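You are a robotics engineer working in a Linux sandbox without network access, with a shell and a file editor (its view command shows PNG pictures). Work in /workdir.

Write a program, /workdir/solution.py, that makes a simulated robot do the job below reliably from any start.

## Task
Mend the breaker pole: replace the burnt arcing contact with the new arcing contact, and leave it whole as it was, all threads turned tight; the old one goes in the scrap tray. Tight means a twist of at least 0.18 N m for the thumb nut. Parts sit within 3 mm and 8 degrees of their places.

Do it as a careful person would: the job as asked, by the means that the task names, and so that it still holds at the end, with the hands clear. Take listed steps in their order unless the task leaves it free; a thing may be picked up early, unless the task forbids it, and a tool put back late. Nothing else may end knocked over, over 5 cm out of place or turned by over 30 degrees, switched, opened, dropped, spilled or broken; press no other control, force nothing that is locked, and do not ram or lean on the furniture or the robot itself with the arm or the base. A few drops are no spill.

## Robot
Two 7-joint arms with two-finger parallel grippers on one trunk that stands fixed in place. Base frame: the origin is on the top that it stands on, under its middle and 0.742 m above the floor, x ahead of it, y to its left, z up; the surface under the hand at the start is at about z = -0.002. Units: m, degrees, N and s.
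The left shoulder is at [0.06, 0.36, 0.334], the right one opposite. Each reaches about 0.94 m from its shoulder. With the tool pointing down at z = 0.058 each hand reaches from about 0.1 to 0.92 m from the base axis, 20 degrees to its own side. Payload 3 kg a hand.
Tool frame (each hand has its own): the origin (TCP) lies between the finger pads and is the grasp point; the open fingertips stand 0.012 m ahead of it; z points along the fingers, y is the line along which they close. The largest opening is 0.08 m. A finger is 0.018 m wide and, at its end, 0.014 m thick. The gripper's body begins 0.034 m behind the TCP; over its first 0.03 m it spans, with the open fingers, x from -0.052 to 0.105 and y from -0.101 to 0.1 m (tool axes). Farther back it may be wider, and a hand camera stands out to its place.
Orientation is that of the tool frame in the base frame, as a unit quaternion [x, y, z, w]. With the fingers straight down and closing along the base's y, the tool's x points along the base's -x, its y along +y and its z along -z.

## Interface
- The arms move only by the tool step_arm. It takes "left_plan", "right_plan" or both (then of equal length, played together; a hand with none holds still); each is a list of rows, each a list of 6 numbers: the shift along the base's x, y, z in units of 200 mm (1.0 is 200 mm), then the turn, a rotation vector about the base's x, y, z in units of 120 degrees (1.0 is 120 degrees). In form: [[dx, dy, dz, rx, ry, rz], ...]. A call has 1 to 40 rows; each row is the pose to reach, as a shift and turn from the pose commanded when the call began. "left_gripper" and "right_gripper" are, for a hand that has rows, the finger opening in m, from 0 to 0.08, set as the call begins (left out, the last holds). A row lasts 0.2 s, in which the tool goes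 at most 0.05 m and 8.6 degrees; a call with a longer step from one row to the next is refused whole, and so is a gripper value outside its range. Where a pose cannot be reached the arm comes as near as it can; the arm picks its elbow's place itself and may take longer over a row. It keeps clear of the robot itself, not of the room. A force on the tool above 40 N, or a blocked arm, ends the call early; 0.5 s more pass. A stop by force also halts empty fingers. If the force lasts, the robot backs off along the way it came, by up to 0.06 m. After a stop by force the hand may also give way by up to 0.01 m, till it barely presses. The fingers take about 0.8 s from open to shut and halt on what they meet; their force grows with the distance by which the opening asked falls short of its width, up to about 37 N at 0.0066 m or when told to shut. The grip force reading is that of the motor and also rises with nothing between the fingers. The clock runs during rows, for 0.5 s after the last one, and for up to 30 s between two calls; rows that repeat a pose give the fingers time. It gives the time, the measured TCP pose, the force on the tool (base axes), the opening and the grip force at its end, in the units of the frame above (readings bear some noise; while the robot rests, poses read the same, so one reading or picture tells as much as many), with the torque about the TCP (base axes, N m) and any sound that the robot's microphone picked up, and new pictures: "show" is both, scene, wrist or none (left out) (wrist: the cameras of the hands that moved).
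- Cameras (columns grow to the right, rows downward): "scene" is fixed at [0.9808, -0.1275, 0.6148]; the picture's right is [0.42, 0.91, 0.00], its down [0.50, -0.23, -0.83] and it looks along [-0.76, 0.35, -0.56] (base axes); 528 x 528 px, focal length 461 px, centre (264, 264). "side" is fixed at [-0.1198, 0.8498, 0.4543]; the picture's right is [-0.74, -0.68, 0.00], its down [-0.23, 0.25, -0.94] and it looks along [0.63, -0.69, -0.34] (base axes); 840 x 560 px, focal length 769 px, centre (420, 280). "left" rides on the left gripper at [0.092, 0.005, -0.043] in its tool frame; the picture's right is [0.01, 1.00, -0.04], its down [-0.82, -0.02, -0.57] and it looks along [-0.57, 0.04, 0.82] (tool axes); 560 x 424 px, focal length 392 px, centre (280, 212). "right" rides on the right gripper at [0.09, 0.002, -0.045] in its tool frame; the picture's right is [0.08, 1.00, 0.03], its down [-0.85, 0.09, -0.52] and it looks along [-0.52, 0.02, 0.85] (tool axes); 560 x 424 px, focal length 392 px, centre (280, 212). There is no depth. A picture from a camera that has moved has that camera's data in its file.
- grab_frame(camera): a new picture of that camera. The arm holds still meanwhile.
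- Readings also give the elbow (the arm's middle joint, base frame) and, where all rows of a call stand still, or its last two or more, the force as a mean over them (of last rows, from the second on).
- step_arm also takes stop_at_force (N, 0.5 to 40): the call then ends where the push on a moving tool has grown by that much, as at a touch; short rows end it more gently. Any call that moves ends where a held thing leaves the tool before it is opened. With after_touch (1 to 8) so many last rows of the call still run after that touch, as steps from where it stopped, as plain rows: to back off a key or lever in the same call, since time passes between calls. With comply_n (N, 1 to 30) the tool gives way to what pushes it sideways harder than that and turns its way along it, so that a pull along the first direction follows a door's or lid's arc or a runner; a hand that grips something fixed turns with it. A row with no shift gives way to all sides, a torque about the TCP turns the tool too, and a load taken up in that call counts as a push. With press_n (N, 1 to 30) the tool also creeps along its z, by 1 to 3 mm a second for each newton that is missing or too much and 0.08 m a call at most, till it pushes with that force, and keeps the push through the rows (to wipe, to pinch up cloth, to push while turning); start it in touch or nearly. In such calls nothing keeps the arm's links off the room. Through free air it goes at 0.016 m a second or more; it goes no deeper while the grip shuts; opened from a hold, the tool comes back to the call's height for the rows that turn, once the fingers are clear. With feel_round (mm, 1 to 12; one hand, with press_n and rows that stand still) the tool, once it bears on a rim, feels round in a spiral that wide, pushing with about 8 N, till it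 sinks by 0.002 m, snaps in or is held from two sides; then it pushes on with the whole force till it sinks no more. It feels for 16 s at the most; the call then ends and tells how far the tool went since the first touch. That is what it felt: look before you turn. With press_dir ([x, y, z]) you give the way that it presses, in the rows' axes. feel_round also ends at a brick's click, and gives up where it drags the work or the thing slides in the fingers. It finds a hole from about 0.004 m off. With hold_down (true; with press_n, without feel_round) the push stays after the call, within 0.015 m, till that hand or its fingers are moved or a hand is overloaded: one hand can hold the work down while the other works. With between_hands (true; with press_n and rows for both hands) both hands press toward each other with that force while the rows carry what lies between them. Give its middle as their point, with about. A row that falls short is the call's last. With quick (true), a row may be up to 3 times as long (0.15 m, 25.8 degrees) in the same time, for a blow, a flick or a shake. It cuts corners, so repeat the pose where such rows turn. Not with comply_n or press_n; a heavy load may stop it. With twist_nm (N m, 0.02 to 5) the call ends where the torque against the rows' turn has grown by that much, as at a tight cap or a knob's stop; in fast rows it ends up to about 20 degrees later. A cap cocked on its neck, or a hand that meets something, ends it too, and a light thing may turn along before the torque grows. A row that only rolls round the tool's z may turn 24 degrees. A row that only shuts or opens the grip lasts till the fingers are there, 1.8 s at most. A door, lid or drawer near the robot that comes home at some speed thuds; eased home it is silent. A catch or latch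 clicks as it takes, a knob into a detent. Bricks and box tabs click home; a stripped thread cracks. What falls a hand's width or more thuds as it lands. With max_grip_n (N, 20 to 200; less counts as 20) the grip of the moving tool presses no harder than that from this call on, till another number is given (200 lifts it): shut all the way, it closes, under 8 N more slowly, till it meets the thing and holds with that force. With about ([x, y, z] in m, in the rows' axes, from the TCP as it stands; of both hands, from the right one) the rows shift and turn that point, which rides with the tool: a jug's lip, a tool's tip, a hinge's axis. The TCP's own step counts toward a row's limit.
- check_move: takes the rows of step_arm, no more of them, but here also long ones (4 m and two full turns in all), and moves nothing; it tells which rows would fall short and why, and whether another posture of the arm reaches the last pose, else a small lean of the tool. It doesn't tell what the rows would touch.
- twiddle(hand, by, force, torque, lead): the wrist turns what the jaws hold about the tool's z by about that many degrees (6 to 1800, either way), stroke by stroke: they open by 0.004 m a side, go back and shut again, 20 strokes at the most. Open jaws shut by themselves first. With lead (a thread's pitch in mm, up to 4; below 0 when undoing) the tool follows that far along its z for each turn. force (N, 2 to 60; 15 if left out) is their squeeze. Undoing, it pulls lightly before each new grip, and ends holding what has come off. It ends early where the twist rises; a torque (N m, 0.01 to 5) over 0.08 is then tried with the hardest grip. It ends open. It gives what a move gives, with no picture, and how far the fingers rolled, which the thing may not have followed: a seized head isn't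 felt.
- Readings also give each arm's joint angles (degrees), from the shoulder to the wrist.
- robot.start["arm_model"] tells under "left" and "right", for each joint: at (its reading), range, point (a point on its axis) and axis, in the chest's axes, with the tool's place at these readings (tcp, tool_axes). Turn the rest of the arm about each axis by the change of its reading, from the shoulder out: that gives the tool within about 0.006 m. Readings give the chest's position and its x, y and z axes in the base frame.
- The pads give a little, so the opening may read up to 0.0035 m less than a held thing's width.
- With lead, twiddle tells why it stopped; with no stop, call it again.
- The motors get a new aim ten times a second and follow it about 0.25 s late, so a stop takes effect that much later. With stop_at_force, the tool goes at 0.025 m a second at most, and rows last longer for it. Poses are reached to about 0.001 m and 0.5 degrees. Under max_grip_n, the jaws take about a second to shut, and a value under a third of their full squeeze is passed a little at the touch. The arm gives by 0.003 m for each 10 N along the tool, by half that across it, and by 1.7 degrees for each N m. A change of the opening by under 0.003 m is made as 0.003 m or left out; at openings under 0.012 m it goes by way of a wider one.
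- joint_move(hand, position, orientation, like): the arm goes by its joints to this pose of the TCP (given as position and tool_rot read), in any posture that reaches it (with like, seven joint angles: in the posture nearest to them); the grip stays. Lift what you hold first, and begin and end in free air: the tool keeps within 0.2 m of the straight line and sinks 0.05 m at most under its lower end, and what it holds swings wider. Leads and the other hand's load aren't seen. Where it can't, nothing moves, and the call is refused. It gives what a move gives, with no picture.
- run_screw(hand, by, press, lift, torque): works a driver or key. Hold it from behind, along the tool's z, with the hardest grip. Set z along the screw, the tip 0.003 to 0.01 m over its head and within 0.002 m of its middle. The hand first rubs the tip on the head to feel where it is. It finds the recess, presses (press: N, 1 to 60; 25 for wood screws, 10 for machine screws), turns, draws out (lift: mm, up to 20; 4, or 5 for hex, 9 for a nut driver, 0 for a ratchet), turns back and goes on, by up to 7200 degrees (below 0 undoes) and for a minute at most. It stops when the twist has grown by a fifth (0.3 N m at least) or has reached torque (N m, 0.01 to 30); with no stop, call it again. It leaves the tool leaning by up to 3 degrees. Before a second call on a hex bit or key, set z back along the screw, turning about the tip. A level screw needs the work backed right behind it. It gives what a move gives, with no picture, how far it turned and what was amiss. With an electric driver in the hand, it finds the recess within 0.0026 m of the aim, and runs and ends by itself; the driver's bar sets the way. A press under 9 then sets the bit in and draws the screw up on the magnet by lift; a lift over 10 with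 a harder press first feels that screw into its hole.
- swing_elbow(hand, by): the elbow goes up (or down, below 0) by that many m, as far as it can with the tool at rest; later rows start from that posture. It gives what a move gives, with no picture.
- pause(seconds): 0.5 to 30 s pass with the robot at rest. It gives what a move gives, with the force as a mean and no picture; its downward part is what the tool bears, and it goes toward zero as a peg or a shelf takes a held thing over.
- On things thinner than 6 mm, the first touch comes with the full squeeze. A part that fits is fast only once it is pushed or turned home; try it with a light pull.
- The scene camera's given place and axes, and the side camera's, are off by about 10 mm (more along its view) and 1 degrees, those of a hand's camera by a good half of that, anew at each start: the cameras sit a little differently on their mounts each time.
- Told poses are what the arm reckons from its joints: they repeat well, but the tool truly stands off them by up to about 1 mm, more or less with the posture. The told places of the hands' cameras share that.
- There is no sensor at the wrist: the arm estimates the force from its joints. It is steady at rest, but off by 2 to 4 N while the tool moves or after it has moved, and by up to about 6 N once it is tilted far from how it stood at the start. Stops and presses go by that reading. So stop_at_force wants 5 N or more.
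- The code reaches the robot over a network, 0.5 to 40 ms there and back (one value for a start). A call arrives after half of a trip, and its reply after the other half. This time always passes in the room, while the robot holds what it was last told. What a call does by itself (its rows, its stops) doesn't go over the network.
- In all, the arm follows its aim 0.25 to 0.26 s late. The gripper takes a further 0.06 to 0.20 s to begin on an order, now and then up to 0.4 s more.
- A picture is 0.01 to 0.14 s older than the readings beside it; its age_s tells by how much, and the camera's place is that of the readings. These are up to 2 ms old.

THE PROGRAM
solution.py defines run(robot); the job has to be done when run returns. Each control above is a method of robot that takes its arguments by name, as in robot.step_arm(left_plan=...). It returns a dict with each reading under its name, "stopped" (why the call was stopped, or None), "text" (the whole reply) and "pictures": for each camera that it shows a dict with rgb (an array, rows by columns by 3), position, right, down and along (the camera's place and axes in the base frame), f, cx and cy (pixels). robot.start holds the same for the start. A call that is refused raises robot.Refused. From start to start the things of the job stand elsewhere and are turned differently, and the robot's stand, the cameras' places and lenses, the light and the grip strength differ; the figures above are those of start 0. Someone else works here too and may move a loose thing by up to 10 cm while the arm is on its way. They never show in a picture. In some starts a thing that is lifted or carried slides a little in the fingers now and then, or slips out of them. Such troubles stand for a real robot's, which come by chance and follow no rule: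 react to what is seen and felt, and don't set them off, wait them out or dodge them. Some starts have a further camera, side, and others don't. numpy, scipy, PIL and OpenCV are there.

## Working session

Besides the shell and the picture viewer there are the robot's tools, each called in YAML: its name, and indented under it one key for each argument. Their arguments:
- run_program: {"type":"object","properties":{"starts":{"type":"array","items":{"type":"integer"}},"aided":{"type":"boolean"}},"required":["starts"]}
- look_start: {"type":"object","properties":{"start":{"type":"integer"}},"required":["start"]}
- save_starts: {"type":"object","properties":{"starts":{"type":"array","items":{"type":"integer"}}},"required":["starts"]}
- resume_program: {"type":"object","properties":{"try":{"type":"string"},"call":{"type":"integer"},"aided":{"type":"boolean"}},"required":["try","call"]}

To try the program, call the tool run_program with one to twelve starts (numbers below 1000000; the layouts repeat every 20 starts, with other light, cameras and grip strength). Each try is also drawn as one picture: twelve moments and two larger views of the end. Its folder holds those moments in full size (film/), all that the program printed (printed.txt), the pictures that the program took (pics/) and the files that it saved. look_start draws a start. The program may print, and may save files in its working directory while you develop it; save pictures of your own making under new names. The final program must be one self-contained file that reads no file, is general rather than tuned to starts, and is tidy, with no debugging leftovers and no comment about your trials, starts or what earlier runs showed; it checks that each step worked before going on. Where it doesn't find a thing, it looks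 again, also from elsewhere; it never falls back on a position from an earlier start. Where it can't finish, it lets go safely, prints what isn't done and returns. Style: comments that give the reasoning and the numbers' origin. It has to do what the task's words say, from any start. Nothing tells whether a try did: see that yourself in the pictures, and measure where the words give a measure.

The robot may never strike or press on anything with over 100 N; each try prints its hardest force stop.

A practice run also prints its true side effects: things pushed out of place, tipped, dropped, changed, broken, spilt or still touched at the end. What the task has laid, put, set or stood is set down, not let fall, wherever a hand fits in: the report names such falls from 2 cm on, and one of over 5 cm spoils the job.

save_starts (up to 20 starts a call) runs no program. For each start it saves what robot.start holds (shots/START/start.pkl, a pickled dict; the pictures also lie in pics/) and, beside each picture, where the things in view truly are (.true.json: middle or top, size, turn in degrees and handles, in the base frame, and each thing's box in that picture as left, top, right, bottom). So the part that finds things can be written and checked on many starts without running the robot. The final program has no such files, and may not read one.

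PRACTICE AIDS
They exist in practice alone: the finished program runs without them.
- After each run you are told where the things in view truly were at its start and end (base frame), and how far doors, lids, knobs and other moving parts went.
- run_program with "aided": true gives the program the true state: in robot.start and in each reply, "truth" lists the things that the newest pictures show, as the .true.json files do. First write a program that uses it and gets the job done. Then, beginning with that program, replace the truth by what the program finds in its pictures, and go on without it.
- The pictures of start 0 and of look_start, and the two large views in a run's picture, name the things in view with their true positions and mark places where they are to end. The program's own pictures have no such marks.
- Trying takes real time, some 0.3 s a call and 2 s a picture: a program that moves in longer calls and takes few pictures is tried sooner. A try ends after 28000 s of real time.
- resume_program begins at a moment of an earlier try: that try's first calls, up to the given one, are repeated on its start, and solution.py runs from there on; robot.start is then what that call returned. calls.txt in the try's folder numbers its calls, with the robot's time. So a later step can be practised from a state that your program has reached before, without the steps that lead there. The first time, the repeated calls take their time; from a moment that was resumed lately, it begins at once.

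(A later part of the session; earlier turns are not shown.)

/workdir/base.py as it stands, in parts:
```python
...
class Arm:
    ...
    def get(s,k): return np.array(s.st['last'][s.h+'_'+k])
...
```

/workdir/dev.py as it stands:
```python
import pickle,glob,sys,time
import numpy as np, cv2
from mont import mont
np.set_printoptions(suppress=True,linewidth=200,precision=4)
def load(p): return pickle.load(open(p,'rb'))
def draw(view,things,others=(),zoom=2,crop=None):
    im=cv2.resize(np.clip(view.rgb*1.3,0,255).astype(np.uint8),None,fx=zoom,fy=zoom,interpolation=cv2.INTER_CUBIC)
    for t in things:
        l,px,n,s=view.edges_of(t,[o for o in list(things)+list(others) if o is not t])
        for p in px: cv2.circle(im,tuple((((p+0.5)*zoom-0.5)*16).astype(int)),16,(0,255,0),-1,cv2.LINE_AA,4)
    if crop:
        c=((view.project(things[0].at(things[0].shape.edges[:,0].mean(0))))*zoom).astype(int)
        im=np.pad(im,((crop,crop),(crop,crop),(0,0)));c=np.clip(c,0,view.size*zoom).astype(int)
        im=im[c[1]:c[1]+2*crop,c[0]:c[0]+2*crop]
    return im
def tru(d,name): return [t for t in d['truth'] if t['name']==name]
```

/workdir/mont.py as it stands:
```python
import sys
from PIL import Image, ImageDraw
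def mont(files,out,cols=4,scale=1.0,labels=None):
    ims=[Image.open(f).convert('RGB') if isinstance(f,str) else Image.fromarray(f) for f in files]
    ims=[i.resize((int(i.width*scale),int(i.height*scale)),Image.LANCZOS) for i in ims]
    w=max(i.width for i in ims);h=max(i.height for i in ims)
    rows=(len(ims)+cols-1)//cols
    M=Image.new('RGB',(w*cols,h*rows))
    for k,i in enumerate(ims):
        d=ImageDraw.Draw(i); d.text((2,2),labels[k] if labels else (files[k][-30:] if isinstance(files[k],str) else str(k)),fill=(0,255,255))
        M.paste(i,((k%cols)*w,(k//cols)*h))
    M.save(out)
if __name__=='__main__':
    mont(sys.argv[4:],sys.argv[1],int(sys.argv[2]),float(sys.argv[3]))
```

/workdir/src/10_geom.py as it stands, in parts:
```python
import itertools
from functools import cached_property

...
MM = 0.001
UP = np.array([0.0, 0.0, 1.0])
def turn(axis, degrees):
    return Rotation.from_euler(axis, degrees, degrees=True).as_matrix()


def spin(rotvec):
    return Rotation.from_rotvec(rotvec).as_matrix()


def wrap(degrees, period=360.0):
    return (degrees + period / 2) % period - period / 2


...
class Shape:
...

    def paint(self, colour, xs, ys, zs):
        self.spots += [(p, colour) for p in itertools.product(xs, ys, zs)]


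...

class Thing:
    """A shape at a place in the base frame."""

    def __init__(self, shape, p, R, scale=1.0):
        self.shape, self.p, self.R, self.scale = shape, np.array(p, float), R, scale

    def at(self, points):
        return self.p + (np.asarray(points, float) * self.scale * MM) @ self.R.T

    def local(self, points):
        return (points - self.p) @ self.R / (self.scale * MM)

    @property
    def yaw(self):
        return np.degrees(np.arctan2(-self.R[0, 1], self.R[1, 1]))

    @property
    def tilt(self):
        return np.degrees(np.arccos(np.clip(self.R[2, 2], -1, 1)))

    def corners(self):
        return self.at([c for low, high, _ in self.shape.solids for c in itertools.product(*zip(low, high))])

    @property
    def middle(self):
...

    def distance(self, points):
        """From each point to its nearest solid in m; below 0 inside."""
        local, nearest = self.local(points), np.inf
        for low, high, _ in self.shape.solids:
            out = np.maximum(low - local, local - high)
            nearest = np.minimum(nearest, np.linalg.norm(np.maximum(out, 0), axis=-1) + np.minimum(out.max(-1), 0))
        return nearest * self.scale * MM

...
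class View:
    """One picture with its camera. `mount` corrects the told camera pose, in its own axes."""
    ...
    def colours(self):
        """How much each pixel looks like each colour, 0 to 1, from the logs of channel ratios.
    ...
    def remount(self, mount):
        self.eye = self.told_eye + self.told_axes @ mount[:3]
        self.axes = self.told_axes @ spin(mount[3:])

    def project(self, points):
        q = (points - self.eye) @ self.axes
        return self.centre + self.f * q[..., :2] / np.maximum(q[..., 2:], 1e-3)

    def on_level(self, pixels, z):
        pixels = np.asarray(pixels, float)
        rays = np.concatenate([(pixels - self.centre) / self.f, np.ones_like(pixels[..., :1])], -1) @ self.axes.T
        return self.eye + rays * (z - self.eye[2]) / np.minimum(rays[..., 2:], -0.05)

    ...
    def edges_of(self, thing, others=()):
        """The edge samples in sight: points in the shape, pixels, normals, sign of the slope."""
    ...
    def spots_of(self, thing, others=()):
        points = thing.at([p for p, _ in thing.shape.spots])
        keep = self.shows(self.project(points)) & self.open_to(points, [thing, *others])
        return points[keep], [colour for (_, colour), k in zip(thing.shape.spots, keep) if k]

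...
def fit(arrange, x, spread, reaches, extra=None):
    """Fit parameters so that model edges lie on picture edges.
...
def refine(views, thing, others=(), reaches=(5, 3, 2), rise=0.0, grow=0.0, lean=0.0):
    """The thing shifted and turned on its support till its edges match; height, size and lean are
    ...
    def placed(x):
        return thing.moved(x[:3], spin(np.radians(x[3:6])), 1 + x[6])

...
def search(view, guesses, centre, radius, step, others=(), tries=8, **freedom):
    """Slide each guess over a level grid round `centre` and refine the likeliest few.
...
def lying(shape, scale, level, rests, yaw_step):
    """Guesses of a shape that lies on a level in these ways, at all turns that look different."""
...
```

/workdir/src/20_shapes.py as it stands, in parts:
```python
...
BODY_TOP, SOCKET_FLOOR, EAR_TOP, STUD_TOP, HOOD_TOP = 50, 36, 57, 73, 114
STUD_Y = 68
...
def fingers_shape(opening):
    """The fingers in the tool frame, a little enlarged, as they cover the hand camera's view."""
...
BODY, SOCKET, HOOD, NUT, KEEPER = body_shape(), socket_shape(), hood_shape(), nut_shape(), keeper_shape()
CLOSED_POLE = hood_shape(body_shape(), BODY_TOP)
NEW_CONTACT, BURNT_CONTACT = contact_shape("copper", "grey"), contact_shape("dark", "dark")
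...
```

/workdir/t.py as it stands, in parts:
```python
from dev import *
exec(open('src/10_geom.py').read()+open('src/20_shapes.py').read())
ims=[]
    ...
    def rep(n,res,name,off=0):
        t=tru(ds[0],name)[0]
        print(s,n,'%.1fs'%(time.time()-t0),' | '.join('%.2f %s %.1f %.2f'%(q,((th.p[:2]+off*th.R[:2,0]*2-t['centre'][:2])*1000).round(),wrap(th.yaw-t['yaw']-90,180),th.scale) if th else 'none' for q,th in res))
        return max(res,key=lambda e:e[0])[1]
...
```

View /workdir/start0/pics/000_scene.png

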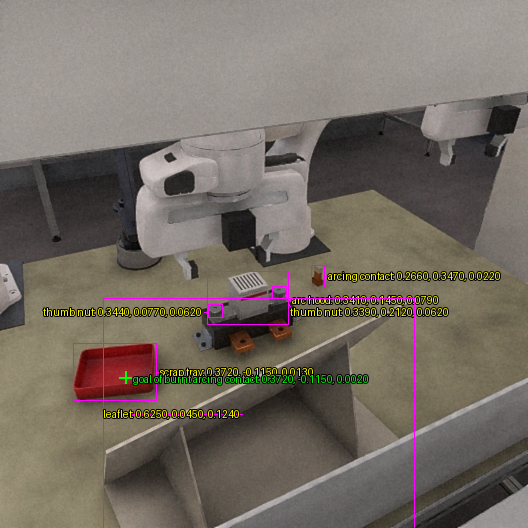

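```bash
cd /workdir && cat >> dev.py <<'E'
import json
def truth(s):
    out={}
    for f in sorted(glob.glob(f'shots/{s}/pics/*.true.json')):
        for t in json.load(open(f))['things']:
            k=t['name']
            if k=='thumb nut':
                out.setdefault('nuts',{})[tuple(t['centre'])]=t
            else: out[k]=t
    return out
E
cat > u.py <<'E'
from dev import *
for s in range(20):
    T=truth(s)
    f=lambda n:('%s %4.0f'%(np.array(T[n].get('centre',T[n].get('top')))[:2],T[n]['yaw']) if n in T else '-')
    print(s,'hood',f('arc hood'),'| K',f('arcing contact'),T.get('arcing contact',{}).get('tilt'),'| tray',f('scrap tray') if 'scrap tray' in T else f('pole scrap'),'| leaf',f('leaflet'),[k for k in T if k not in('arc hood','arcing contact','scrap tray','pole scrap','leaflet','nuts')])
E
python u.py
sed -i 's/t=tru(ds\[0\],name)\[0\]/t=[x for d in ds for x in tru(d,name)] or [truth(s)[name]];t=t[0]/' t.py; python t.py
```

```text
0 hood [0.341 0.145]  -88 | K [0.266 0.347]   10 0 | tray [ 0.372 -0.115] -105 | leaf [0.625 0.045]  -80 []
1 hood [ 0.27  -0.001]  -83 | K [0.267 0.182]  -28 0 | tray [ 0.335 -0.281]  -87 | leaf [ 0.537 -0.021]  -67 []
2 hood [ 0.269 -0.043]  -96 | K [0.327 0.151]   95 0 | tray [ 0.275 -0.296]  -92 | leaf [ 0.537 -0.103] -102 []
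3 hood [0.358 0.011]  -94 | K [0.334 0.329] -150 0 | tray [ 0.348 -0.266]  -83 | leaf [ 0.626 -0.086]  -88 []
4 hood [0.37  0.065]  -85 | K [0.209 0.163]  -78 0 | tray [ 0.442 -0.185]  -98 | leaf [0.569 0.179]  -66 []
5 hood [0.337 0.021]  -93 | K [0.344 0.299]   63 0 | tray [ 0.327 -0.252] -109 | leaf [0.588 0.045]  -96 []
6 hood [0.261 0.009]  -94 | K [0.359 0.158] -137 0 | tray [ 0.293 -0.25 ] -105 | leaf [0.493 0.076]  -93 []
7 hood [ 0.298 -0.019]  -88 | K [0.236 0.318]  118 0 | tray [ 0.353 -0.281] -100 | leaf [0.554 0.059] -104 []
8 hood [ 0.363 -0.014]  -95 | K [0.331 0.168]  102 0 | tray [ 0.352 -0.288]  -83 | leaf [ 0.631 -0.055] -107 []
9 hood [0.311 0.066]  -84 | K [0.273 0.198]   60 0 | tray [ 0.364 -0.225]  -74 | leaf [0.568 0.024]  -88 []
10 hood [0.285 0.085]  -87 | K [0.133 0.054]   46 0 | tray [ 0.333 -0.171]  -89 | leaf [0.517 0.11 ]  -85 []
11 hood [ 0.357 -0.043]  -89 | K [0.297 0.087] -149 0 | tray [ 0.403 -0.287]  -78 | leaf [0.603 0.095]  -83 []
12 hood [0.372 0.161]  -86 | K [0.34  0.353] -152 0 | tray [ 0.429 -0.113]  -67 | leaf [0.627 0.249]  -73 []
13 hood [0.353 0.013]  -94 | K [0.279 0.113]   60 0 | tray [ 0.345 -0.242]  -90 | leaf [0.537 0.074]  -97 []
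14 hood [ 0.321 -0.059]  -94 | K [0.23  0.137]  -32 0 | tray [ 0.337 -0.306]  -89 | leaf [0.54  0.012]  -81 []
15 hood [ 0.383 -0.013]  -89 | K [0.243 0.155]  -62 0 | tray [ 0.389 -0.28 ]  -90 | leaf [0.608 0.067]  -81 []
16 hood [0.37  0.181]  -85 | K [0.467 0.236]  161 0 | tray [0.33  0.016]  -35 | leaf [0.64  0.146]  -91 []
17 hood [0.37 0.1 ]  -84 | K [0.238 0.348] -102 0 | tray [ 0.432 -0.154]  -93 | leaf [0.594 0.21 ] -103 []
18 hood [0.365 0.085]  -87 | K [0.223 0.096]  -35 0 | tray [ 0.405 -0.173]  -99 | leaf [0.595 0.202] -101 []
19 hood [ 0.309 -0.016]  -89 | K [0.357 0.135] -176 0 | tray [ 0.358 -0.277]  -86 | leaf [ 0.543 -0.091]  -75 []
1 pole 6.6s 0.97 [ 7. -4.] -0.5 1.06 | 0.89 [6. 2.] -0.4 1.06 | 0.85 [6. 7.] -0.5 1.06
1 leaf 1.6s 0.64 [-24.  60.] 0.4 1.00 | 0.76 [3. 3.] 0.4 0.98 | 0.98 [2. 8.] 0.3 0.98
1 tray 2.1s 1.00 [5. 1.] -0.7 0.94 | 1.00 [5. 7.] 0.0 0.96 | none
1 cont 2.8s 0.31 [  89. -197.] -62.8 1.06 | 0.55 [ 8. -3.] 1.5 1.06 | 0.33 [  75. -121.] 35.9 1.06
4 pole 7.0s 0.33 [  1. -33.] -3.9 0.88 | 0.82 [-3. -7.] -0.2 1.00 | 0.80 [-4. -5.] -0.2 1.00
4 leaf 1.4s 0.42 [-50. -76.] -50.5 1.04 | 0.58 [-34.  58.] 0.0 1.03 | 0.87 [-5. -6.] 0.1 1.00
4 tray 2.5s 0.93 [-5. -8.] -0.8 1.00 | 0.90 [-6. -4.] -0.7 1.00 | 0.85 [-5. 14.] -0.6 1.02
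4 cont 3.4s 0.24 [ 242. -137.] -26.5 1.00 | 0.61 [-1. -7.] -0.9 1.00 | 0.47 [-2. -4.] 2.2 1.00
6 pole 6.8s 0.82 [ 9. -6.] 0.4 1.01 | 0.89 [ 7. -0.] 0.1 1.01 | 0.97 [6. 6.] 0.1 1.00
6 leaf 2.1s 0.96 [ 3. -5.] -0.3 1.04 | 0.97 [ 0. -2.] -0.3 1.03 | 0.96 [-2.  4.] -0.2 1.02
6 tray 2.1s 0.89 [7. 1.] -0.2 0.95 | 0.92 [ 4. 11.] -0.7 0.96 | none
6 cont 3.0s 0.66 [ 9. -7.] 0.4 1.00 | 0.59 [ 6. -3.] 2.9 1.00 | 0.45 [4. 1.] -4.3 1.00
7 pole 7.4s 0.95 [-5. -1.] -0.5 0.98 | 0.96 [-7.  2.] -0.1 0.98 | 0.87 [-8.  4.] 0.3 0.98
7 leaf 2.3s 0.83 [-7. -4.] -0.4 1.01 | 0.82 [-10.  -1.] -0.3 1.00 | 0.91 [-12.   2.] -0.3 0.99
7 tray 2.1s 0.99 [-6.  0.] -0.5 0.92 | 0.86 [-10.   6.] 0.2 0.94 | none
7 cont 2.8s 0.10 [ 131. -363.] -32.9 0.98 | 0.16 [ 111. -275.] 81.8 0.98 | 0.42 [-6.  2.] -4.4 0.98
8 pole 6.4s 0.83 [11.  1.] 0.9 1.06 | 0.77 [13.  0.] 0.3 1.06 | 0.79 [13. -2.] -0.2 1.06
8 leaf 1.4s 0.35 [-109.   95.] -6.1 1.13 | 0.34 [-66.  11.] 53.8 0.99 | 0.45 [-177.  -42.] 25.3 0.97
8 tray 2.0s 0.90 [14. -0.] 0.2 0.96 | 0.85 [17. 10.] 0.0 1.01 | none
8 cont 2.8s 0.27 [   1. -499.] -14.1 1.06 | 0.62 [14.  2.] -14.7 1.06 | 0.45 [13.  0.] 2.8 1.06
13 pole 6.2s 0.82 [9. 2.] -0.5 0.94 | 0.90 [9. 2.] -0.3 0.94 | 0.87 [9. 2.] -0.3 0.94
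13 leaf 1.2s 0.64 [ -4. -21.] 1.2 0.93 | 0.38 [-14. -20.] -23.4 0.97 | 0.58 [-15. -75.] -1.5 0.95
13 tray 1.6s 0.82 [8. 2.] -0.0 0.98 | 0.90 [10. 15.] 0.3 0.94 | none
13 cont 2.3s 0.82 [8. 3.] 4.2 0.94 | 0.61 [8. 2.] 7.3 0.94 | 0.79 [7. 2.] 1.2 0.94
```

View /workdir/v/a.png

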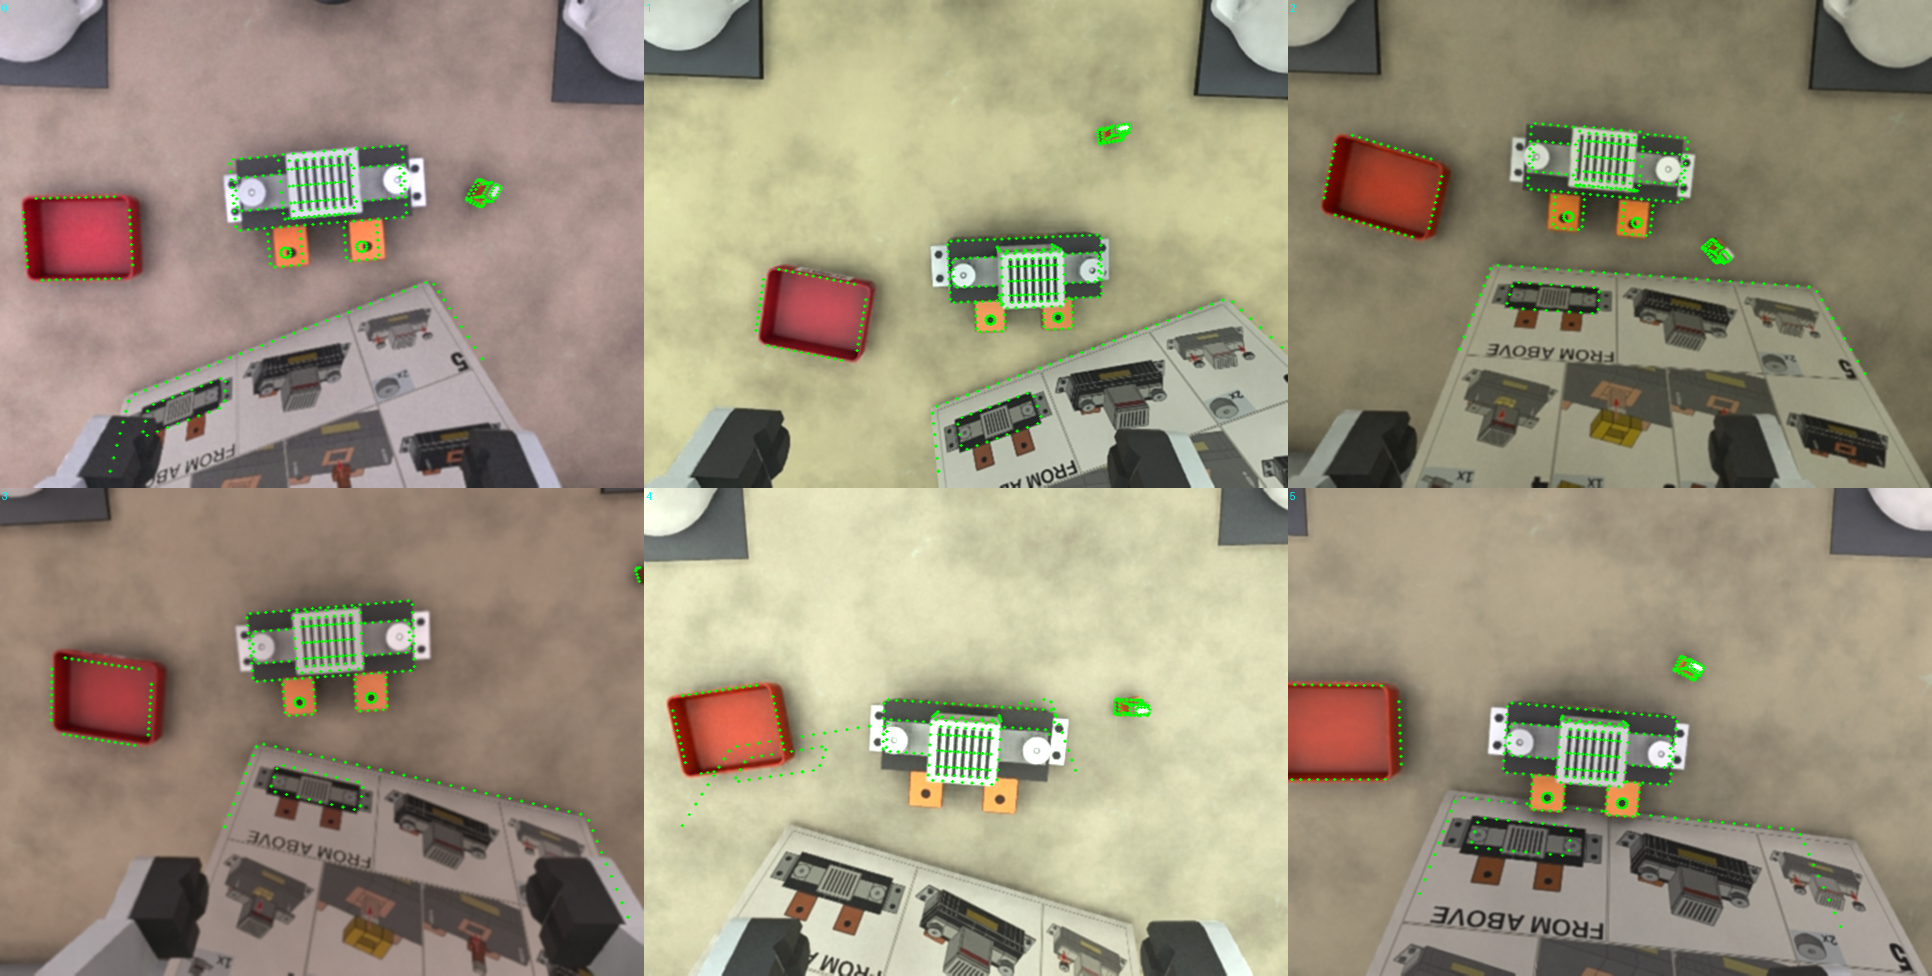

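```bash
cd /workdir && python - <<'E'
s=open('src/10_geom.py').read()
s=s.replace("import itertools\n","import copy\nimport itertools\n")
a=s.index("class Thing:");b=s.index("    def distance(self, points):")
s=s[:a]+'''class Pose:
    """A place and a turn; `a @ b` is b, given in a's frame, in the frame that a is given in."""

    def __init__(self, p, R):
        self.p, self.R = np.array(p, float), R

    def __matmul__(self, other):
        return other.moved(self.p + self.R @ other.p - other.p, self.R)

    def moved(self, shift=(0, 0, 0), R=np.eye(3)):
        new = copy.copy(self)
        new.p, new.R = self.p + shift, R @ self.R
        return new

    def raised(self, height):
        return self.moved(height * UP)

    @property
    def inverse(self):
        return Pose(-self.p @ self.R, self.R.T)

    @property
    def yaw(self):
        return np.degrees(np.arctan2(-self.R[0, 1], self.R[1, 1]))

    @property
    def tilt(self):
        return np.degrees(np.arccos(np.clip(self.R[2, 2], -1, 1)))


class Thing(Pose):
    """A shape at a pose."""

    def __init__(self, shape, p, R, scale=1.0):
        super().__init__(p, R)
        self.shape, self.scale = shape, scale

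    def at(self, points):
        return self.p + (np.asarray(points, float) * self.scale * MM) @ self.R.T

    def local(self, points):
        return (points - self.p) @ self.R / (self.scale * MM)

    def part(self, shape, point=(0, 0, 0)):
        """Another shape that sits at this point of it."""
        return Thing(shape, self.at(point), self.R, self.scale)

    def grown(self, factor):
        return Thing(self.shape, self.p, self.R, self.scale * factor)

    def corners(self):
        return self.at([c for low, high, _ in self.shape.solids for c in itertools.product(*zip(low, high))])

    @property
    def middle(self):
        """The middle of its edges: the point to look at."""
        return self.at(self.shape.edges[:, 0].mean(0))

'''+s[b:]
s=s.replace("thing.moved(x[:3], spin(np.radians(x[3:6])), 1 + x[6])","thing.moved(x[:3], spin(np.radians(x[3:6]))).grown(1 + x[6])")
s+='''

def calibrate(views, pole, top):
    """Fit a hand camera's mount and the pole's pose and size together to pictures of the pole.

    The told mount is off by up to about 13 mm and 1 degree, far more than the fits allow. Views
    from several sides separate that error from the pole's place; `top`, the height of the hood as
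    felt, fixes the rest. Gives the mount, the pole and the views that agree with both.
    """
    sightings = []
    for view in views:
        guesses = [pole.moved(z * UP, turn("z", yaw)) for z in np.arange(-24, 25, 6) * MM for yaw in (-2, 2)]
        support, seen = search(view, guesses, pole.middle, 0.04, 0.002, tries=4, rise=0.01, lean=2)
        if support > 0.5:
            local, pixels, _, _ = view.edges_of(seen)
            sightings.append((view, local, pixels))

    def arrange(x):
        for view, _, _ in sightings:
            view.remount(x[:6])
        there = placed(x)
        return [(view, there, ()) for view, _, _ in sightings]

    def placed(x):
        return pole.moved(x[6:9], turn("z", x[9])).grown(1 + x[10])

    def felt(x):
        return [(placed(x).at((0, 0, pole.shape.height))[2] - top) / (0.02 * MM)]

    def misfit(step):
        pairs = zip(arrange(step * spread), sightings)
        off = [(view.project(there.at(local)) - pixels).ravel() for (view, there, _), (_, local, pixels) in pairs]
        return np.concatenate([step, felt(step * spread), *off])

    spread = np.array([0.01] * 3 + [0.02] * 3 + [0.02] * 3 + [3, 0.05])
    first = least_squares(misfit, np.zeros(11)).x * spread
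    x = fit(arrange, first, spread, (4, 2.5, 1.5), felt)
    return x[:6], placed(x), [view for view, _, _ in sightings if view.support(placed(x)) > 0.5]
'''
s=s.replace('''    def paint(self, colour''','''    @property
    def height(self):
        return max(high[2] for _, high, _ in self.solids)

    def paint(self, colour''')
open('src/10_geom.py','w').write(s)
E
cat > t2.py <<'E'
from dev import *
import re
exec(open('src/10_geom.py').read()+open('src/20_shapes.py').read())
def mk(d,mount=np.zeros(6),white=(1,1,1),op=.08):
    v=View(d,mount,white);v.covers=[Thing(fingers_shape(op),d['tcp'],Rotation.from_quat(d['quat']).as_matrix())];return v
out={}
for s in (1,4,6,7,8,13):
    D=lambda n:load(f'runs/010_start{s}/{n}.pkl')
    tz=[float(m) for m in re.findall(r'TOUCH \w+ \[\s*\S+\s+\S+\s+([\d.]+)',open(f'runs/010_start{s}/printed.txt').read())]
    G=[Thing(CLOSED_POLE,(0,0,-.005),turn('z',y),k) for y in range(-24,25,6) for k in (.9,.97,1.04,1.11)]
    v=mk(D('S1'));q,pole=search(v,G,v.on_level(v.centre,0),.3,.008,grow=.1)
    T=truth(s)['arc hood']
    for h,z,names in (('r',tz[0],['S0','S1','S2']+['Cr%d'%i for i in range(6)]),('l',tz[1],['Cl%d'%i for i in range(6)])):
        t0=time.time();vs=[mk(D(n)) for n in names]
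        m,pole,ok=calibrate(vs,pole,z-.0124)
        print(s,h,'%.1fs'%(time.time()-t0),(m[:3]*1e3).round(1),np.degrees(m[3:]).round(2),(pole.p*1e3).round(1),round(pole.yaw,2),round(pole.scale,4),len(ok),'/',len(vs),np.round([v.support(pole) for v in vs],2),'true',T['centre'][:2],T['yaw']+90,round(T['size'][0]/.16,3))
        out[s,h]=(m,pole.p,pole.R,pole.scale)
pickle.dump(out,open('cal.pkl','wb'))
E
python t2.py; python t.py | grep leaf
```

```text
1 r 2.7s [ -3.5  -3.  -14.3] [ 0.24  0.22 -0.11] [269.8  -0.9  -3.2] 6.78 1.0839 9 / 9 [0.96 0.88 0.84 0.83 0.94 0.96 0.87 0.89 0.8 ] true [0.27, -0.001] 7.0 1.081
1 l 1.9s [ 1.5 -1.2  4.6] [-0.46  0.51 -0.44] [269.8  -1.3  -2.7] 7.14 1.0805 6 / 6 [0.81 0.91 0.99 0.85 0.92 0.8 ] true [0.27, -0.001] 7.0 1.081
4 r 2.5s [ 4.5  1.8 -1.9] [-0.18  0.13 -0.27] [370.1  64.4  -9. ] 5.09 1.0155 9 / 9 [0.79 0.83 0.79 0.83 0.9  0.94 0.86 0.83 0.79] true [0.37, 0.065] 5.0 1.012
4 l 1.8s [ 5.1 -6.4 -9.1] [-0.52  0.18  0.14] [369.8  64.8  -9.4] 5.3 1.0161 6 / 6 [0.82 0.92 0.99 0.84 0.89 0.79] true [0.37, 0.065] 5.0 1.012
6 r 2.6s [  5.4  -2.5 -11.2] [ 0.5  -0.63 -0.61] [259.8   8.6  -8.5] -3.62 1.0299 9 / 9 [0.82 0.89 0.94 0.77 0.94 0.98 0.89 0.9  0.81] true [0.261, 0.009] -4.0 1.038
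6 l 1.9s [  0.7  -1.7 -11.2] [ 0.53  0.51 -0.46] [260.9   8.8  -8. ] -3.23 1.0309 6 / 6 [0.82 0.94 0.97 0.83 0.94 0.79] true [0.261, 0.009] -4.0 1.038
7 r 2.5s [-1.1  1.5 -4.2] [-0.95  0.08 -0.46] [298.6 -18.5  -7. ] 2.32 0.9967 9 / 9 [0.97 0.97 0.91 0.82 0.93 0.98 0.84 0.95 0.8 ] true [0.298, -0.019] 2.0 0.994
7 l 1.8s [-0.1 -1.2 -2.9] [0.47 0.75 0.71] [298.8 -19.5  -7.1] 2.5 0.9976 6 / 6 [0.83 0.9  0.99 0.89 0.88 0.8 ] true [0.298, -0.019] 2.0 0.994
8 r 2.6s [-2.5 -4.9 -1.3] [1.02 0.29 0.24] [362.8 -14.2  -1.9] -4.8 1.0475 9 / 9 [0.84 0.78 0.74 0.82 0.8  0.91 0.86 0.83 0.79] true [0.363, -0.014] -5.0 1.05
8 l 1.8s [ 0.  -1.9 -0.8] [ 0.9   0.02 -0.1 ] [362.8 -14.4  -2.1] -4.9 1.0518 6 / 6 [0.79 0.94 0.99 0.87 0.88 0.8 ] true [0.363, -0.014] -5.0 1.05
13 r 2.5s [-1.  -9.4 -4.4] [-0.13 -0.11  0.01] [352.9  12.7  -1.6] -4.37 0.9427 9 / 9 [0.81 0.9  0.88 0.81 0.91 0.98 0.84 0.88 0.79] true [0.353, 0.013] -4.0 0.944
13 l 1.7s [-2.  -4.1  7.5] [-0.54 -0.64 -0.11] [353.1  12.9  -2.2] -4.68 0.9478 6 / 6 [0.78 0.94 0.99 0.84 0.91 0.8 ] true [0.353, 0.013] -4.0 0.944
1 leaf 1.9s 0.90 [ 3. -0.] 0.4 0.99 | 0.76 [3. 3.] 0.3 0.98 | 0.98 [3. 8.] 0.3 0.98
4 leaf 1.7s 0.55 [  3. -25.] 0.0 1.02 | 0.96 [-4. -8.] 0.1 0.99 | 0.86 [-2. -5.] -1.0 1.00
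6 leaf 2.6s 0.96 [ 3. -5.] -0.3 1.04 | 0.97 [ 0. -1.] -0.3 1.03 | 0.96 [-2.  4.] -0.2 1.02
7 leaf 2.5s 0.73 [-6.  1.] -0.3 1.04 | 0.82 [-10.  -1.] -0.3 1.00 | 0.91 [-12.   2.] -0.3 0.99
8 leaf 1.7s 0.98 [8. 8.] 0.2 1.12 | 0.96 [9. 3.] 0.2 1.12 | 1.00 [11. -1.] 0.2 1.13
13 leaf 1.6s 0.91 [-1.  7.] -0.4 1.15 | 0.96 [-1.  5.] -0.3 1.13 | 0.86 [-14. -95.] -0.4 1.05
```

```bash
cd /workdir && cat > t3.py <<'E'
from dev import *
exec(open('src/10_geom.py').read()+open('src/20_shapes.py').read())
def mk(d,mount=np.zeros(6),white=(1,1,1),op=.08):
    v=View(d,mount,white);v.covers=[Thing(fingers_shape(op),d['tcp'],Rotation.from_quat(d['quat']).as_matrix())];return v
cal=load('cal.pkl');ims=[]
for s in (1,4,6,7,8,13):
    D=lambda n:load(f'runs/010_start{s}/{n}.pkl')
    m,p,R,k=cal[s,'r'];pole=Thing(CLOSED_POLE,p,R,k)
    v=mk(D('Cr1'),m);pts,cs=v.spots_of(pole);px=v.project(pts[np.array(cs)=='grey']).round().astype(int)
    rgb=v.rgb[px[:,1],px[:,0]];w=np.median(rgb/rgb.mean(1,keepdims=True),0);print(s,'white',w,rgb.mean(1).round())
    T=truth(s)['arcing contact']
    for n in ('S1','S2','K0','K1'):
        v=mk(D(n),m,w);t0=time.time()
        q,th=search(v,lying(NEW_CONTACT,k,p[2],NEW_CONTACT.rests[:1],15),v.on_level(v.centre,0),.4 if n[0]=='S' else .15,.003,[pole])
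        print('  ',n,'%.1fs %.2f'%(time.time()-t0,q),th and (((th.p[:2]-T['centre'][:2])*1e3).round(1),round(wrap(th.yaw-T['yaw']-90,180),1)),end=' ')
        if th:
            pts,cs=v.spots_of(th);px=v.project(pts).round().astype(int)
            print(' '.join('%s%.1f'%(c[0],v.colours[c][b,a]) for c,(a,b) in zip(cs,px)))
        if n[0]=='K' or n=='S2': ims.append(draw(v,[th],zoom=3 if n[0]=='K' else 6,crop=150))
    v=mk(D('N'),m,w);nut=refine([v],pole.part(NUT,(0,-STUD_Y,EAR_TOP)),[pole],rise=.002)
    print('   nut',pole.local(nut.p),v.support(nut,[pole]))
    ims.append(draw(v,[nut],[pole],zoom=2,crop=150))
mont(ims,'v/a.png',8,.8)
E
python t3.py
```

```text
1 white [0.9889 0.9711 1.0402] [159. 152. 149. 148. 104. 109. 103.  99.]
   S1 2.2s 0.70 (array([0.4, 0. ]), np.float64(2.7)) c0.6 c0.5 c0.4 c1.0 c1.0 c1.0 g1.0 c1.0 c0.8 c1.0 c0.9 g0.2 g0.3
   S2 2.6s 0.47 (array([  57.1, -241. ]), np.float64(32.6)) c1.0 c1.0 c0.0 c1.0 c0.0 c1.0 c0.3 g1.0 c1.0 c1.0 c1.0 c0.0 g0.5 g1.0 g1.0
   K0 0.7s 0.66 (array([ 0.6, -0.6]), np.float64(0.7)) c0.1 c0.2 c0.1 c1.0 c1.0 c1.0 g1.0 c1.0 c1.0 c1.0 c0.9 g0.8 g0.5
   K1 0.6s 0.93 (array([ 0.2, -0.4]), np.float64(0.2)) c1.0 c1.0 c1.0 c1.0 c1.0 c1.0 g1.0 c1.0 c1.0 g0.7 g1.0 g0.9
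   nut [  0.0052 -69.2962  57.9984] 0.8375693274273112
4 white [0.9717 1.0401 0.9895] [154. 152. 140. 141.  98. 101. 100.  96.]
   S1 2.8s 0.61 (array([-1.7, -0.4]), np.float64(11.4)) c0.3 c0.8 c0.1 c0.9 c0.9 g1.0 c0.0 c0.0 c1.0 c1.0 g0.9 g1.0 g0.4
   S2 2.8s 0.50 (array([-0. ,  0.3]), np.float64(1.6)) c0.2 c0.9 c0.4 c0.0 c0.8 c0.9 c0.8 g1.0 c0.8 c0.6 c0.6 c0.0 g0.5 g0.0 g0.0
   K0 0.7s 0.66 (array([-0.2,  0.3]), np.float64(-0.5)) c0.6 c0.2 c0.0 c1.0 c1.0 g1.0 c1.0 c0.4 c1.0 c1.0 g0.1 g0.7
   K1 0.7s 0.94 (array([-0.2, -0. ]), np.float64(-0.0)) c1.0 c1.0 c1.0 c1.0 c1.0 c1.0 g1.0 c1.0 c1.0 g0.7 g0.8 g0.8
   nut [ -0.1857 -69.2823  57.8304] 0.8312591735246267
6 white [1.0123 1.0461 0.9423] [126. 124. 116. 110.  84.  79.]
   S1 2.9s 0.70 (array([-1.4,  0.6]), np.float64(3.2)) c1.0 c0.4 c0.8 c1.0 c1.0 g1.0 c1.0 c0.7 c1.0 c1.0 g0.3 g0.0
   S2 2.9s 0.67 (array([235.3, -70.3]), np.float64(-69.6)) c1.0 c1.0 c0.3 c0.4 c1.0 g1.0 c1.0 c0.7 c0.9 c1.0 g1.0 g1.0 g0.0
   K0 0.6s 0.59 (array([-0.7,  0.1]), np.float64(2.3)) c0.0 c0.0 c0.0 c1.0 c1.0 c1.0 g1.0 c1.0 c1.0 c1.0 c1.0 g0.6 g0.5
   K1 0.5s 0.88 (array([-0.6,  0.2]), np.float64(-1.3)) c1.0 c1.0 c0.8 c1.0 c1.0 c1.0 c1.0 g1.0 c1.0 c1.0 c1.0 c0.0 g0.8 g1.0
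   nut [ -0.2511 -70.8879  58.6491] 0.7947604287757413
7 white [1.0472 0.9825 0.9706] [144. 143. 135. 135.  91. 100.  91.  95.]
   S1 2.5s 0.17 (array([ 281.6, -344.6]), np.float64(-38.3)) c0.4 c0.4 c0.0 c0.2 c0.1 c0.0 c0.0 g1.0 c0.0 c0.0 c0.0 c0.0 g1.0 g1.0 g1.0
   S2 2.9s 0.43 (array([-0.1,  1.1]), np.float64(1.2)) c0.4 c0.0 c0.3 c0.0 c0.1 c0.8 c0.9 g1.0 c0.1 c0.0 c1.0 c0.6 g0.0 g1.0 g0.3
   K0 0.8s 0.54 (array([0.2, 0.6]), np.float64(-1.5)) c0.0 c0.0 c0.0 c1.0 c0.6 c1.0 g1.0 c0.6 c0.4 c1.0 c1.0 g0.5 g0.9
   K1 0.8s 0.89 (array([0.4, 1. ]), np.float64(0.8)) c0.8 c0.9 c0.9 c1.0 c0.9 c1.0 g1.0 c1.0 c1.0 g0.9 g1.0 g1.0
   nut [  0.1546 -70.5167  60.1103] 0.7309473445194238
8 white [0.9882 1.0387 0.9744] [202. 197. 179. 182. 121. 147. 128. 131.]
   S1 2.9s 0.74 (array([1.6, 0.6]), np.float64(-15.8)) c1.0 c0.7 c0.8 c1.0 c1.0 g1.0 c0.8 c0.0 c1.0 c1.0 g1.0 g0.7 g0.0
   S2 2.9s 0.52 (array([-0. ,  0.8]), np.float64(-9.4)) c0.0 c1.0 c0.8 c0.8 c1.0 c1.0 g1.0 c0.3 c0.6 c1.0 c0.9 g0.1 g0.0
   K0 0.9s 0.68 (array([-0.3,  0.6]), np.float64(-0.8)) c0.3 c0.0 c0.1 c1.0 c1.0 g1.0 c1.0 c1.0 c1.0 c1.0 g0.3 g0.5
   K1 0.8s 0.90 (array([-0. ,  0.3]), np.float64(-4.0)) c1.0 c1.0 c1.0 c1.0 c1.0 c1.0 g1.0 c1.0 c1.0 g0.7 g1.0 g0.9
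   nut [  0.193  -68.6139  57.5417] 0.8065833357019695
13 white [1.0031 0.9947 1.0006] [150. 155. 128. 127.  88. 104.  92.  94.]
   S1 2.6s 0.67 (array([-1.2, -0.3]), np.float64(-2.5)) c0.9 c0.9 c0.9 c1.0 c1.0 c1.0 g1.0 c1.0 c1.0 c1.0 c1.0 g0.0 g0.0
   S2 2.6s 0.73 (array([-1.3, -0.4]), np.float64(2.0)) c0.9 c1.0 c0.9 c1.0 c1.0 g1.0 c1.0 c0.3 c1.0 c0.6 g1.0 g0.0 g0.6
   K0 0.8s 0.63 (array([-0.8, -0.1]), np.float64(0.8)) c0.0 c0.0 c0.0 c1.0 c1.0 c1.0 g1.0 c1.0 c1.0 c1.0 c1.0 g0.4 g0.7
   K1 0.7s 0.91 (array([-0.9, -0.2]), np.float64(-0.2)) c1.0 c1.0 c1.0 c1.0 c1.0 c1.0 g1.0 c1.0 c1.0 g0.9 g0.9 g0.9
   nut [  0.1387 -70.641   60.2637] 0.744628370192863
```

View /workdir/v/a.png

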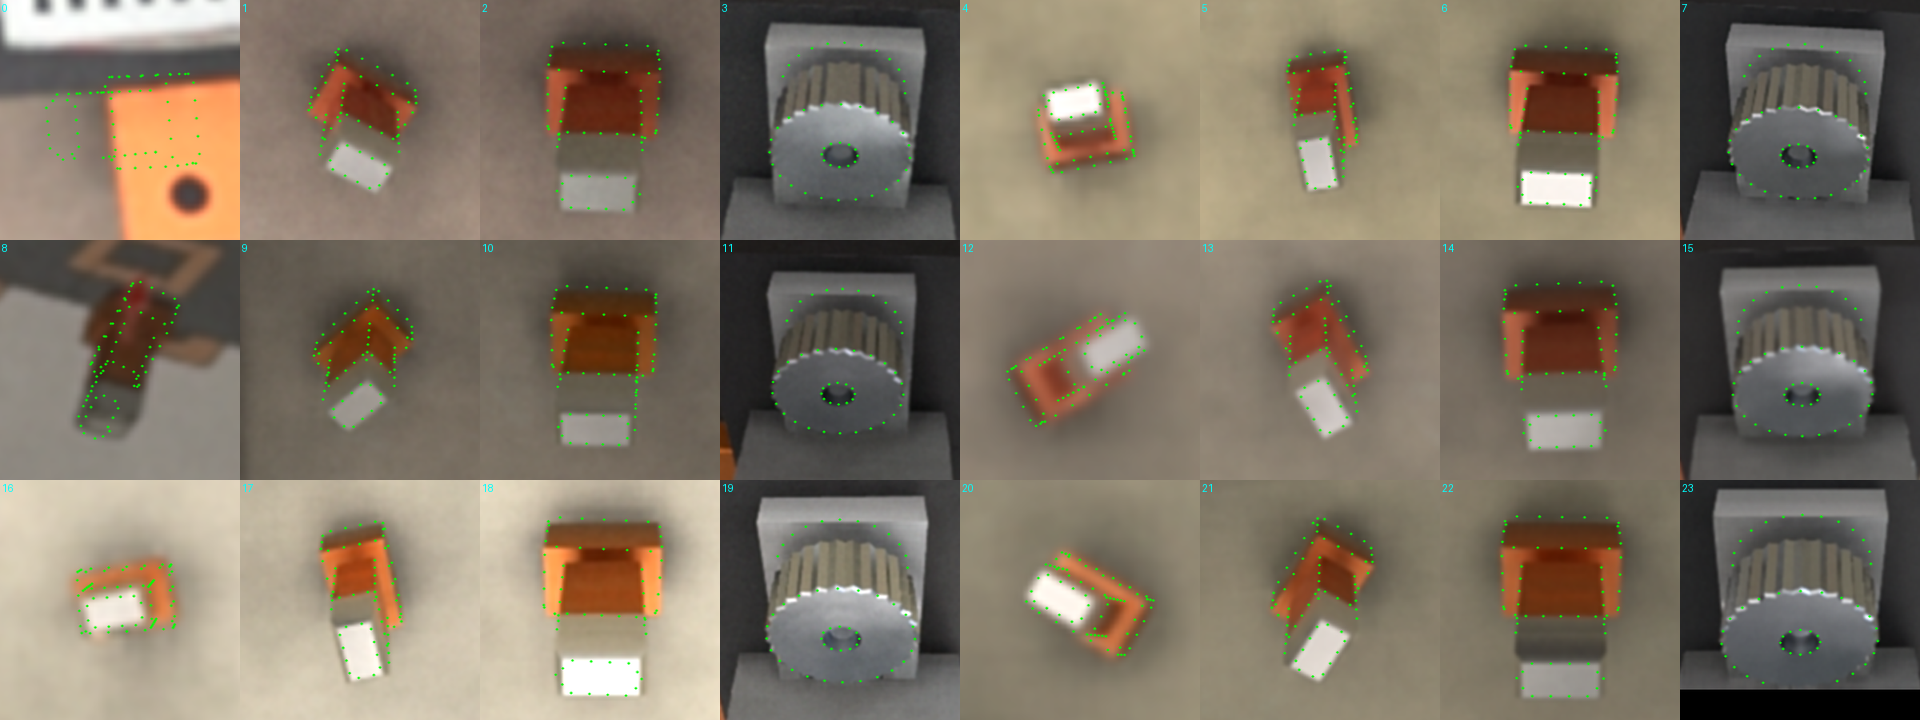

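```bash
cd /workdir && ls runs/005_start0 runs/006_start0 runs/007_start0 | tr '\n' ' '; cat > t4.py <<'E'
from dev import *
exec(open('src/10_geom.py').read()+open('src/20_shapes.py').read())
cal=load('cal.pkl');ims=[]
def crop(v,p,z=4,c=160):
    im=cv2.resize(np.clip(v.rgb*1.5,0,255).astype(np.uint8),None,fx=z,fy=z,interpolation=cv2.INTER_CUBIC);im=np.pad(im,((c,c),(c,c),(0,0)))
    u,w=np.clip(v.project(p)*z,0,v.size*z).astype(int);return im[w:w+2*c,u:u+2*c]
for s in (1,8):
    m,p,R,k=cal[s,'r'];pole=Thing(CLOSED_POLE,p,R,k)
    for n in ('Cr5','Cr4','Fr'):
        v=View(load(f'runs/010_start{s}/{n}.pkl'),m);ims.append(crop(v,pole.at((0,68,65))))
for n in ('put237','put479'):
    d=load(f'runs/005_start0/{n}.pkl');v=View(d,np.zeros(6));ims.append(crop(v,d['tcp']-UP*.066))
for n in ('heldright','heldleft'):
    d=load(f'runs/005_start0/{n}.pkl');v=View(d,np.zeros(6));ims.append(crop(v,d['tcp']-UP*.006,2))
mont(ims,'v/a.png',5)
E
python t4.py
```

```text
runs/005_start0: calls.txt film film.png heldleft.pkl heldright.pkl hoodheld.pkl in0.pkl in1.pkl in2.pkl in3.pkl in5.pkl pics printed.txt put237.pkl put479.pkl put500.pkl s.pkl solution.py  runs/006_start0: calls.txt film film.png kheld.pkl new.pkl newin.pkl nheld.pkl oheld.pkl old.pkl old2.pkl pics printed.txt put526.pkl put552.pkl sock.pkl sock2.pkl solution.py  runs/007_start0: a.pkl b.pkl c.pkl calls.txt d.pkl e.pkl film film.png pics printed.txt solution.py 
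```

View /workdir/v/a.png

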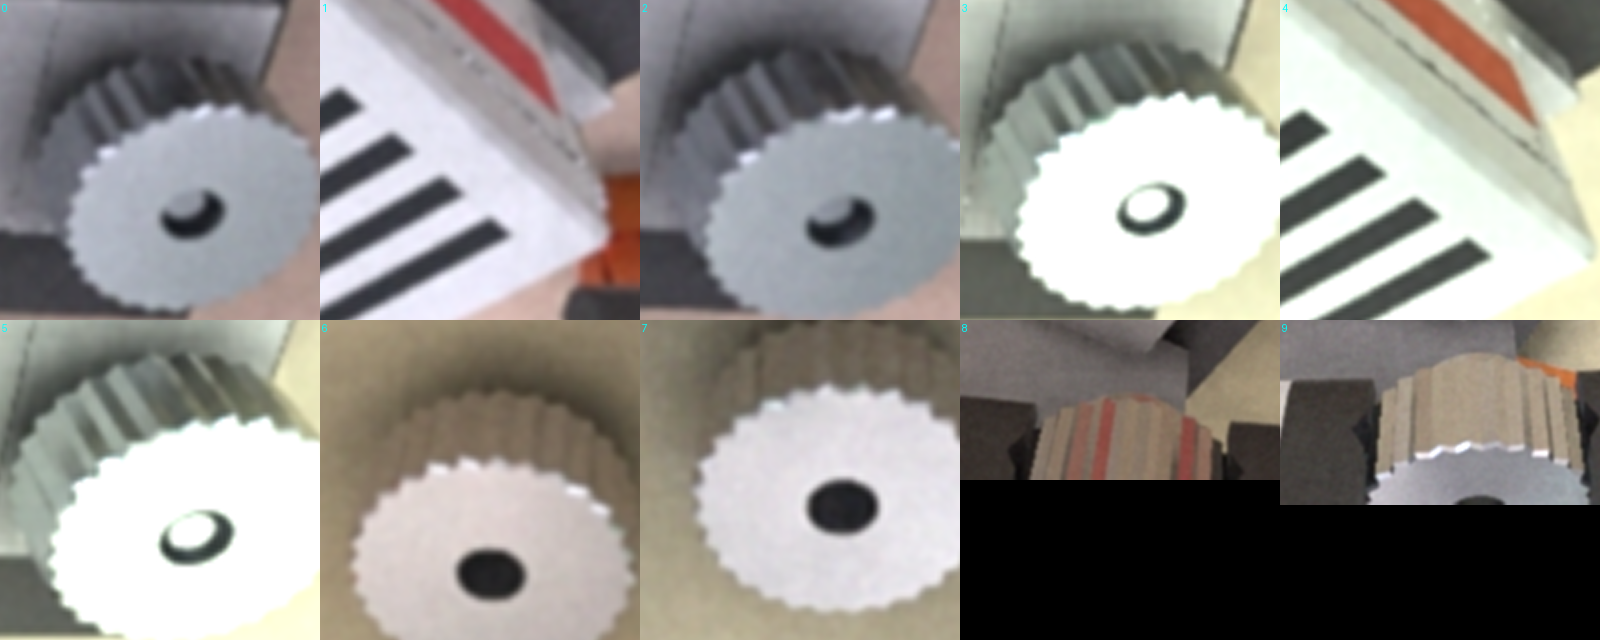

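```bash
cd /workdir && grep -l twiddle runs/*/solution.py; grep -h -B2 -A3 twiddle runs/00[3-9]*/solution.py | cut -c1-220 | head -60; grep -h -i -A1 "twist\|rolled" runs/00[3-9]*/printed.txt | cut -c1-420 | head -30
```

```text
runs/003_start0/solution.py
runs/004_start0/solution.py
runs/009_start0/solution.py
    R.move(n+[0,0,0.008],down(92-20))
    R.move(n+[0,0,0.1],down(92-20))
    r=robot.twiddle(hand='right',by=-40,force=15);print(r['text']); st['last']=r; R.rep('tw')
    r=robot.twiddle(hand='right',by=-400,force=15);print(r['text']); st['last']=r; R.rep('tw')
--
    R.move(R=down(92-25))
    for i in range(2):
        r=robot.twiddle(hand='right',by=-50,force=40,lead=-1.0); st['last']=r; R.rep('tw');print(extra(r),tr(r,'thumb nut'))
        R.sync()
        R.move(n+[0,0,0.008],R=down(92-25),grip=0.036)
    for i in range(40):
--
    R.move(grip=0.036)
    R.move(R=down(117))
    r=robot.twiddle(hand='right',by=30,force=40,torque=0.3,lead=1.0);st['last']=r;print(extra(r),tr(r,'thumb nut')[-1][2],yw(R));R.sync()
    for k in range(4):
        R.move(grip=0.036)
        R.move(R=down(117))
fingers rolled: 0.0
strokes: 0
--
fingers rolled: 0.0
strokes: 0
--
fingers rolled: -50.0 | strokes: 2 [('thumb nut', [0.339, 0.212, 0.062], -88.0, 0), ('thumb nut', [0.344, 0.077, 0.062], -38.0, 0)]
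move right t 23.5 cmd [0.344 0.077 0.07 ] at [0.3437 0.077  0.0703] eul [66.6 -0.3  0.2] F [1.1 1.  1.5] T [-0.17  0.09  0.06] open 0.0361 0.0
--
fingers rolled: -50.0 | strokes: 1 [('thumb nut', [0.339, 0.212, 0.062], -88.0, 0), ('thumb nut', [0.344, 0.077, 0.063], 12.0, 0)]
move right t 31.5 cmd [0.344 0.077 0.07 ] at [0.3434 0.0771 0.0699] eul [66.4  0.1 -0.1] F [-1.7  0.1  1.2] T [ 0.06 -0.25  0.02] open 0.0353 0.0
--
fingers rolled: 1.0 | strokes: 2 | stopped: the twist at the wrist rose to the torque asked for -163.0 [109.38   0.     0.  ]
0.21 0.39 0.34 0.32 0.27 0.12 0.14 0.14 0.02 0.18 0.36 0.52 0.42 0.38 0.23 0.39 -170.0
```

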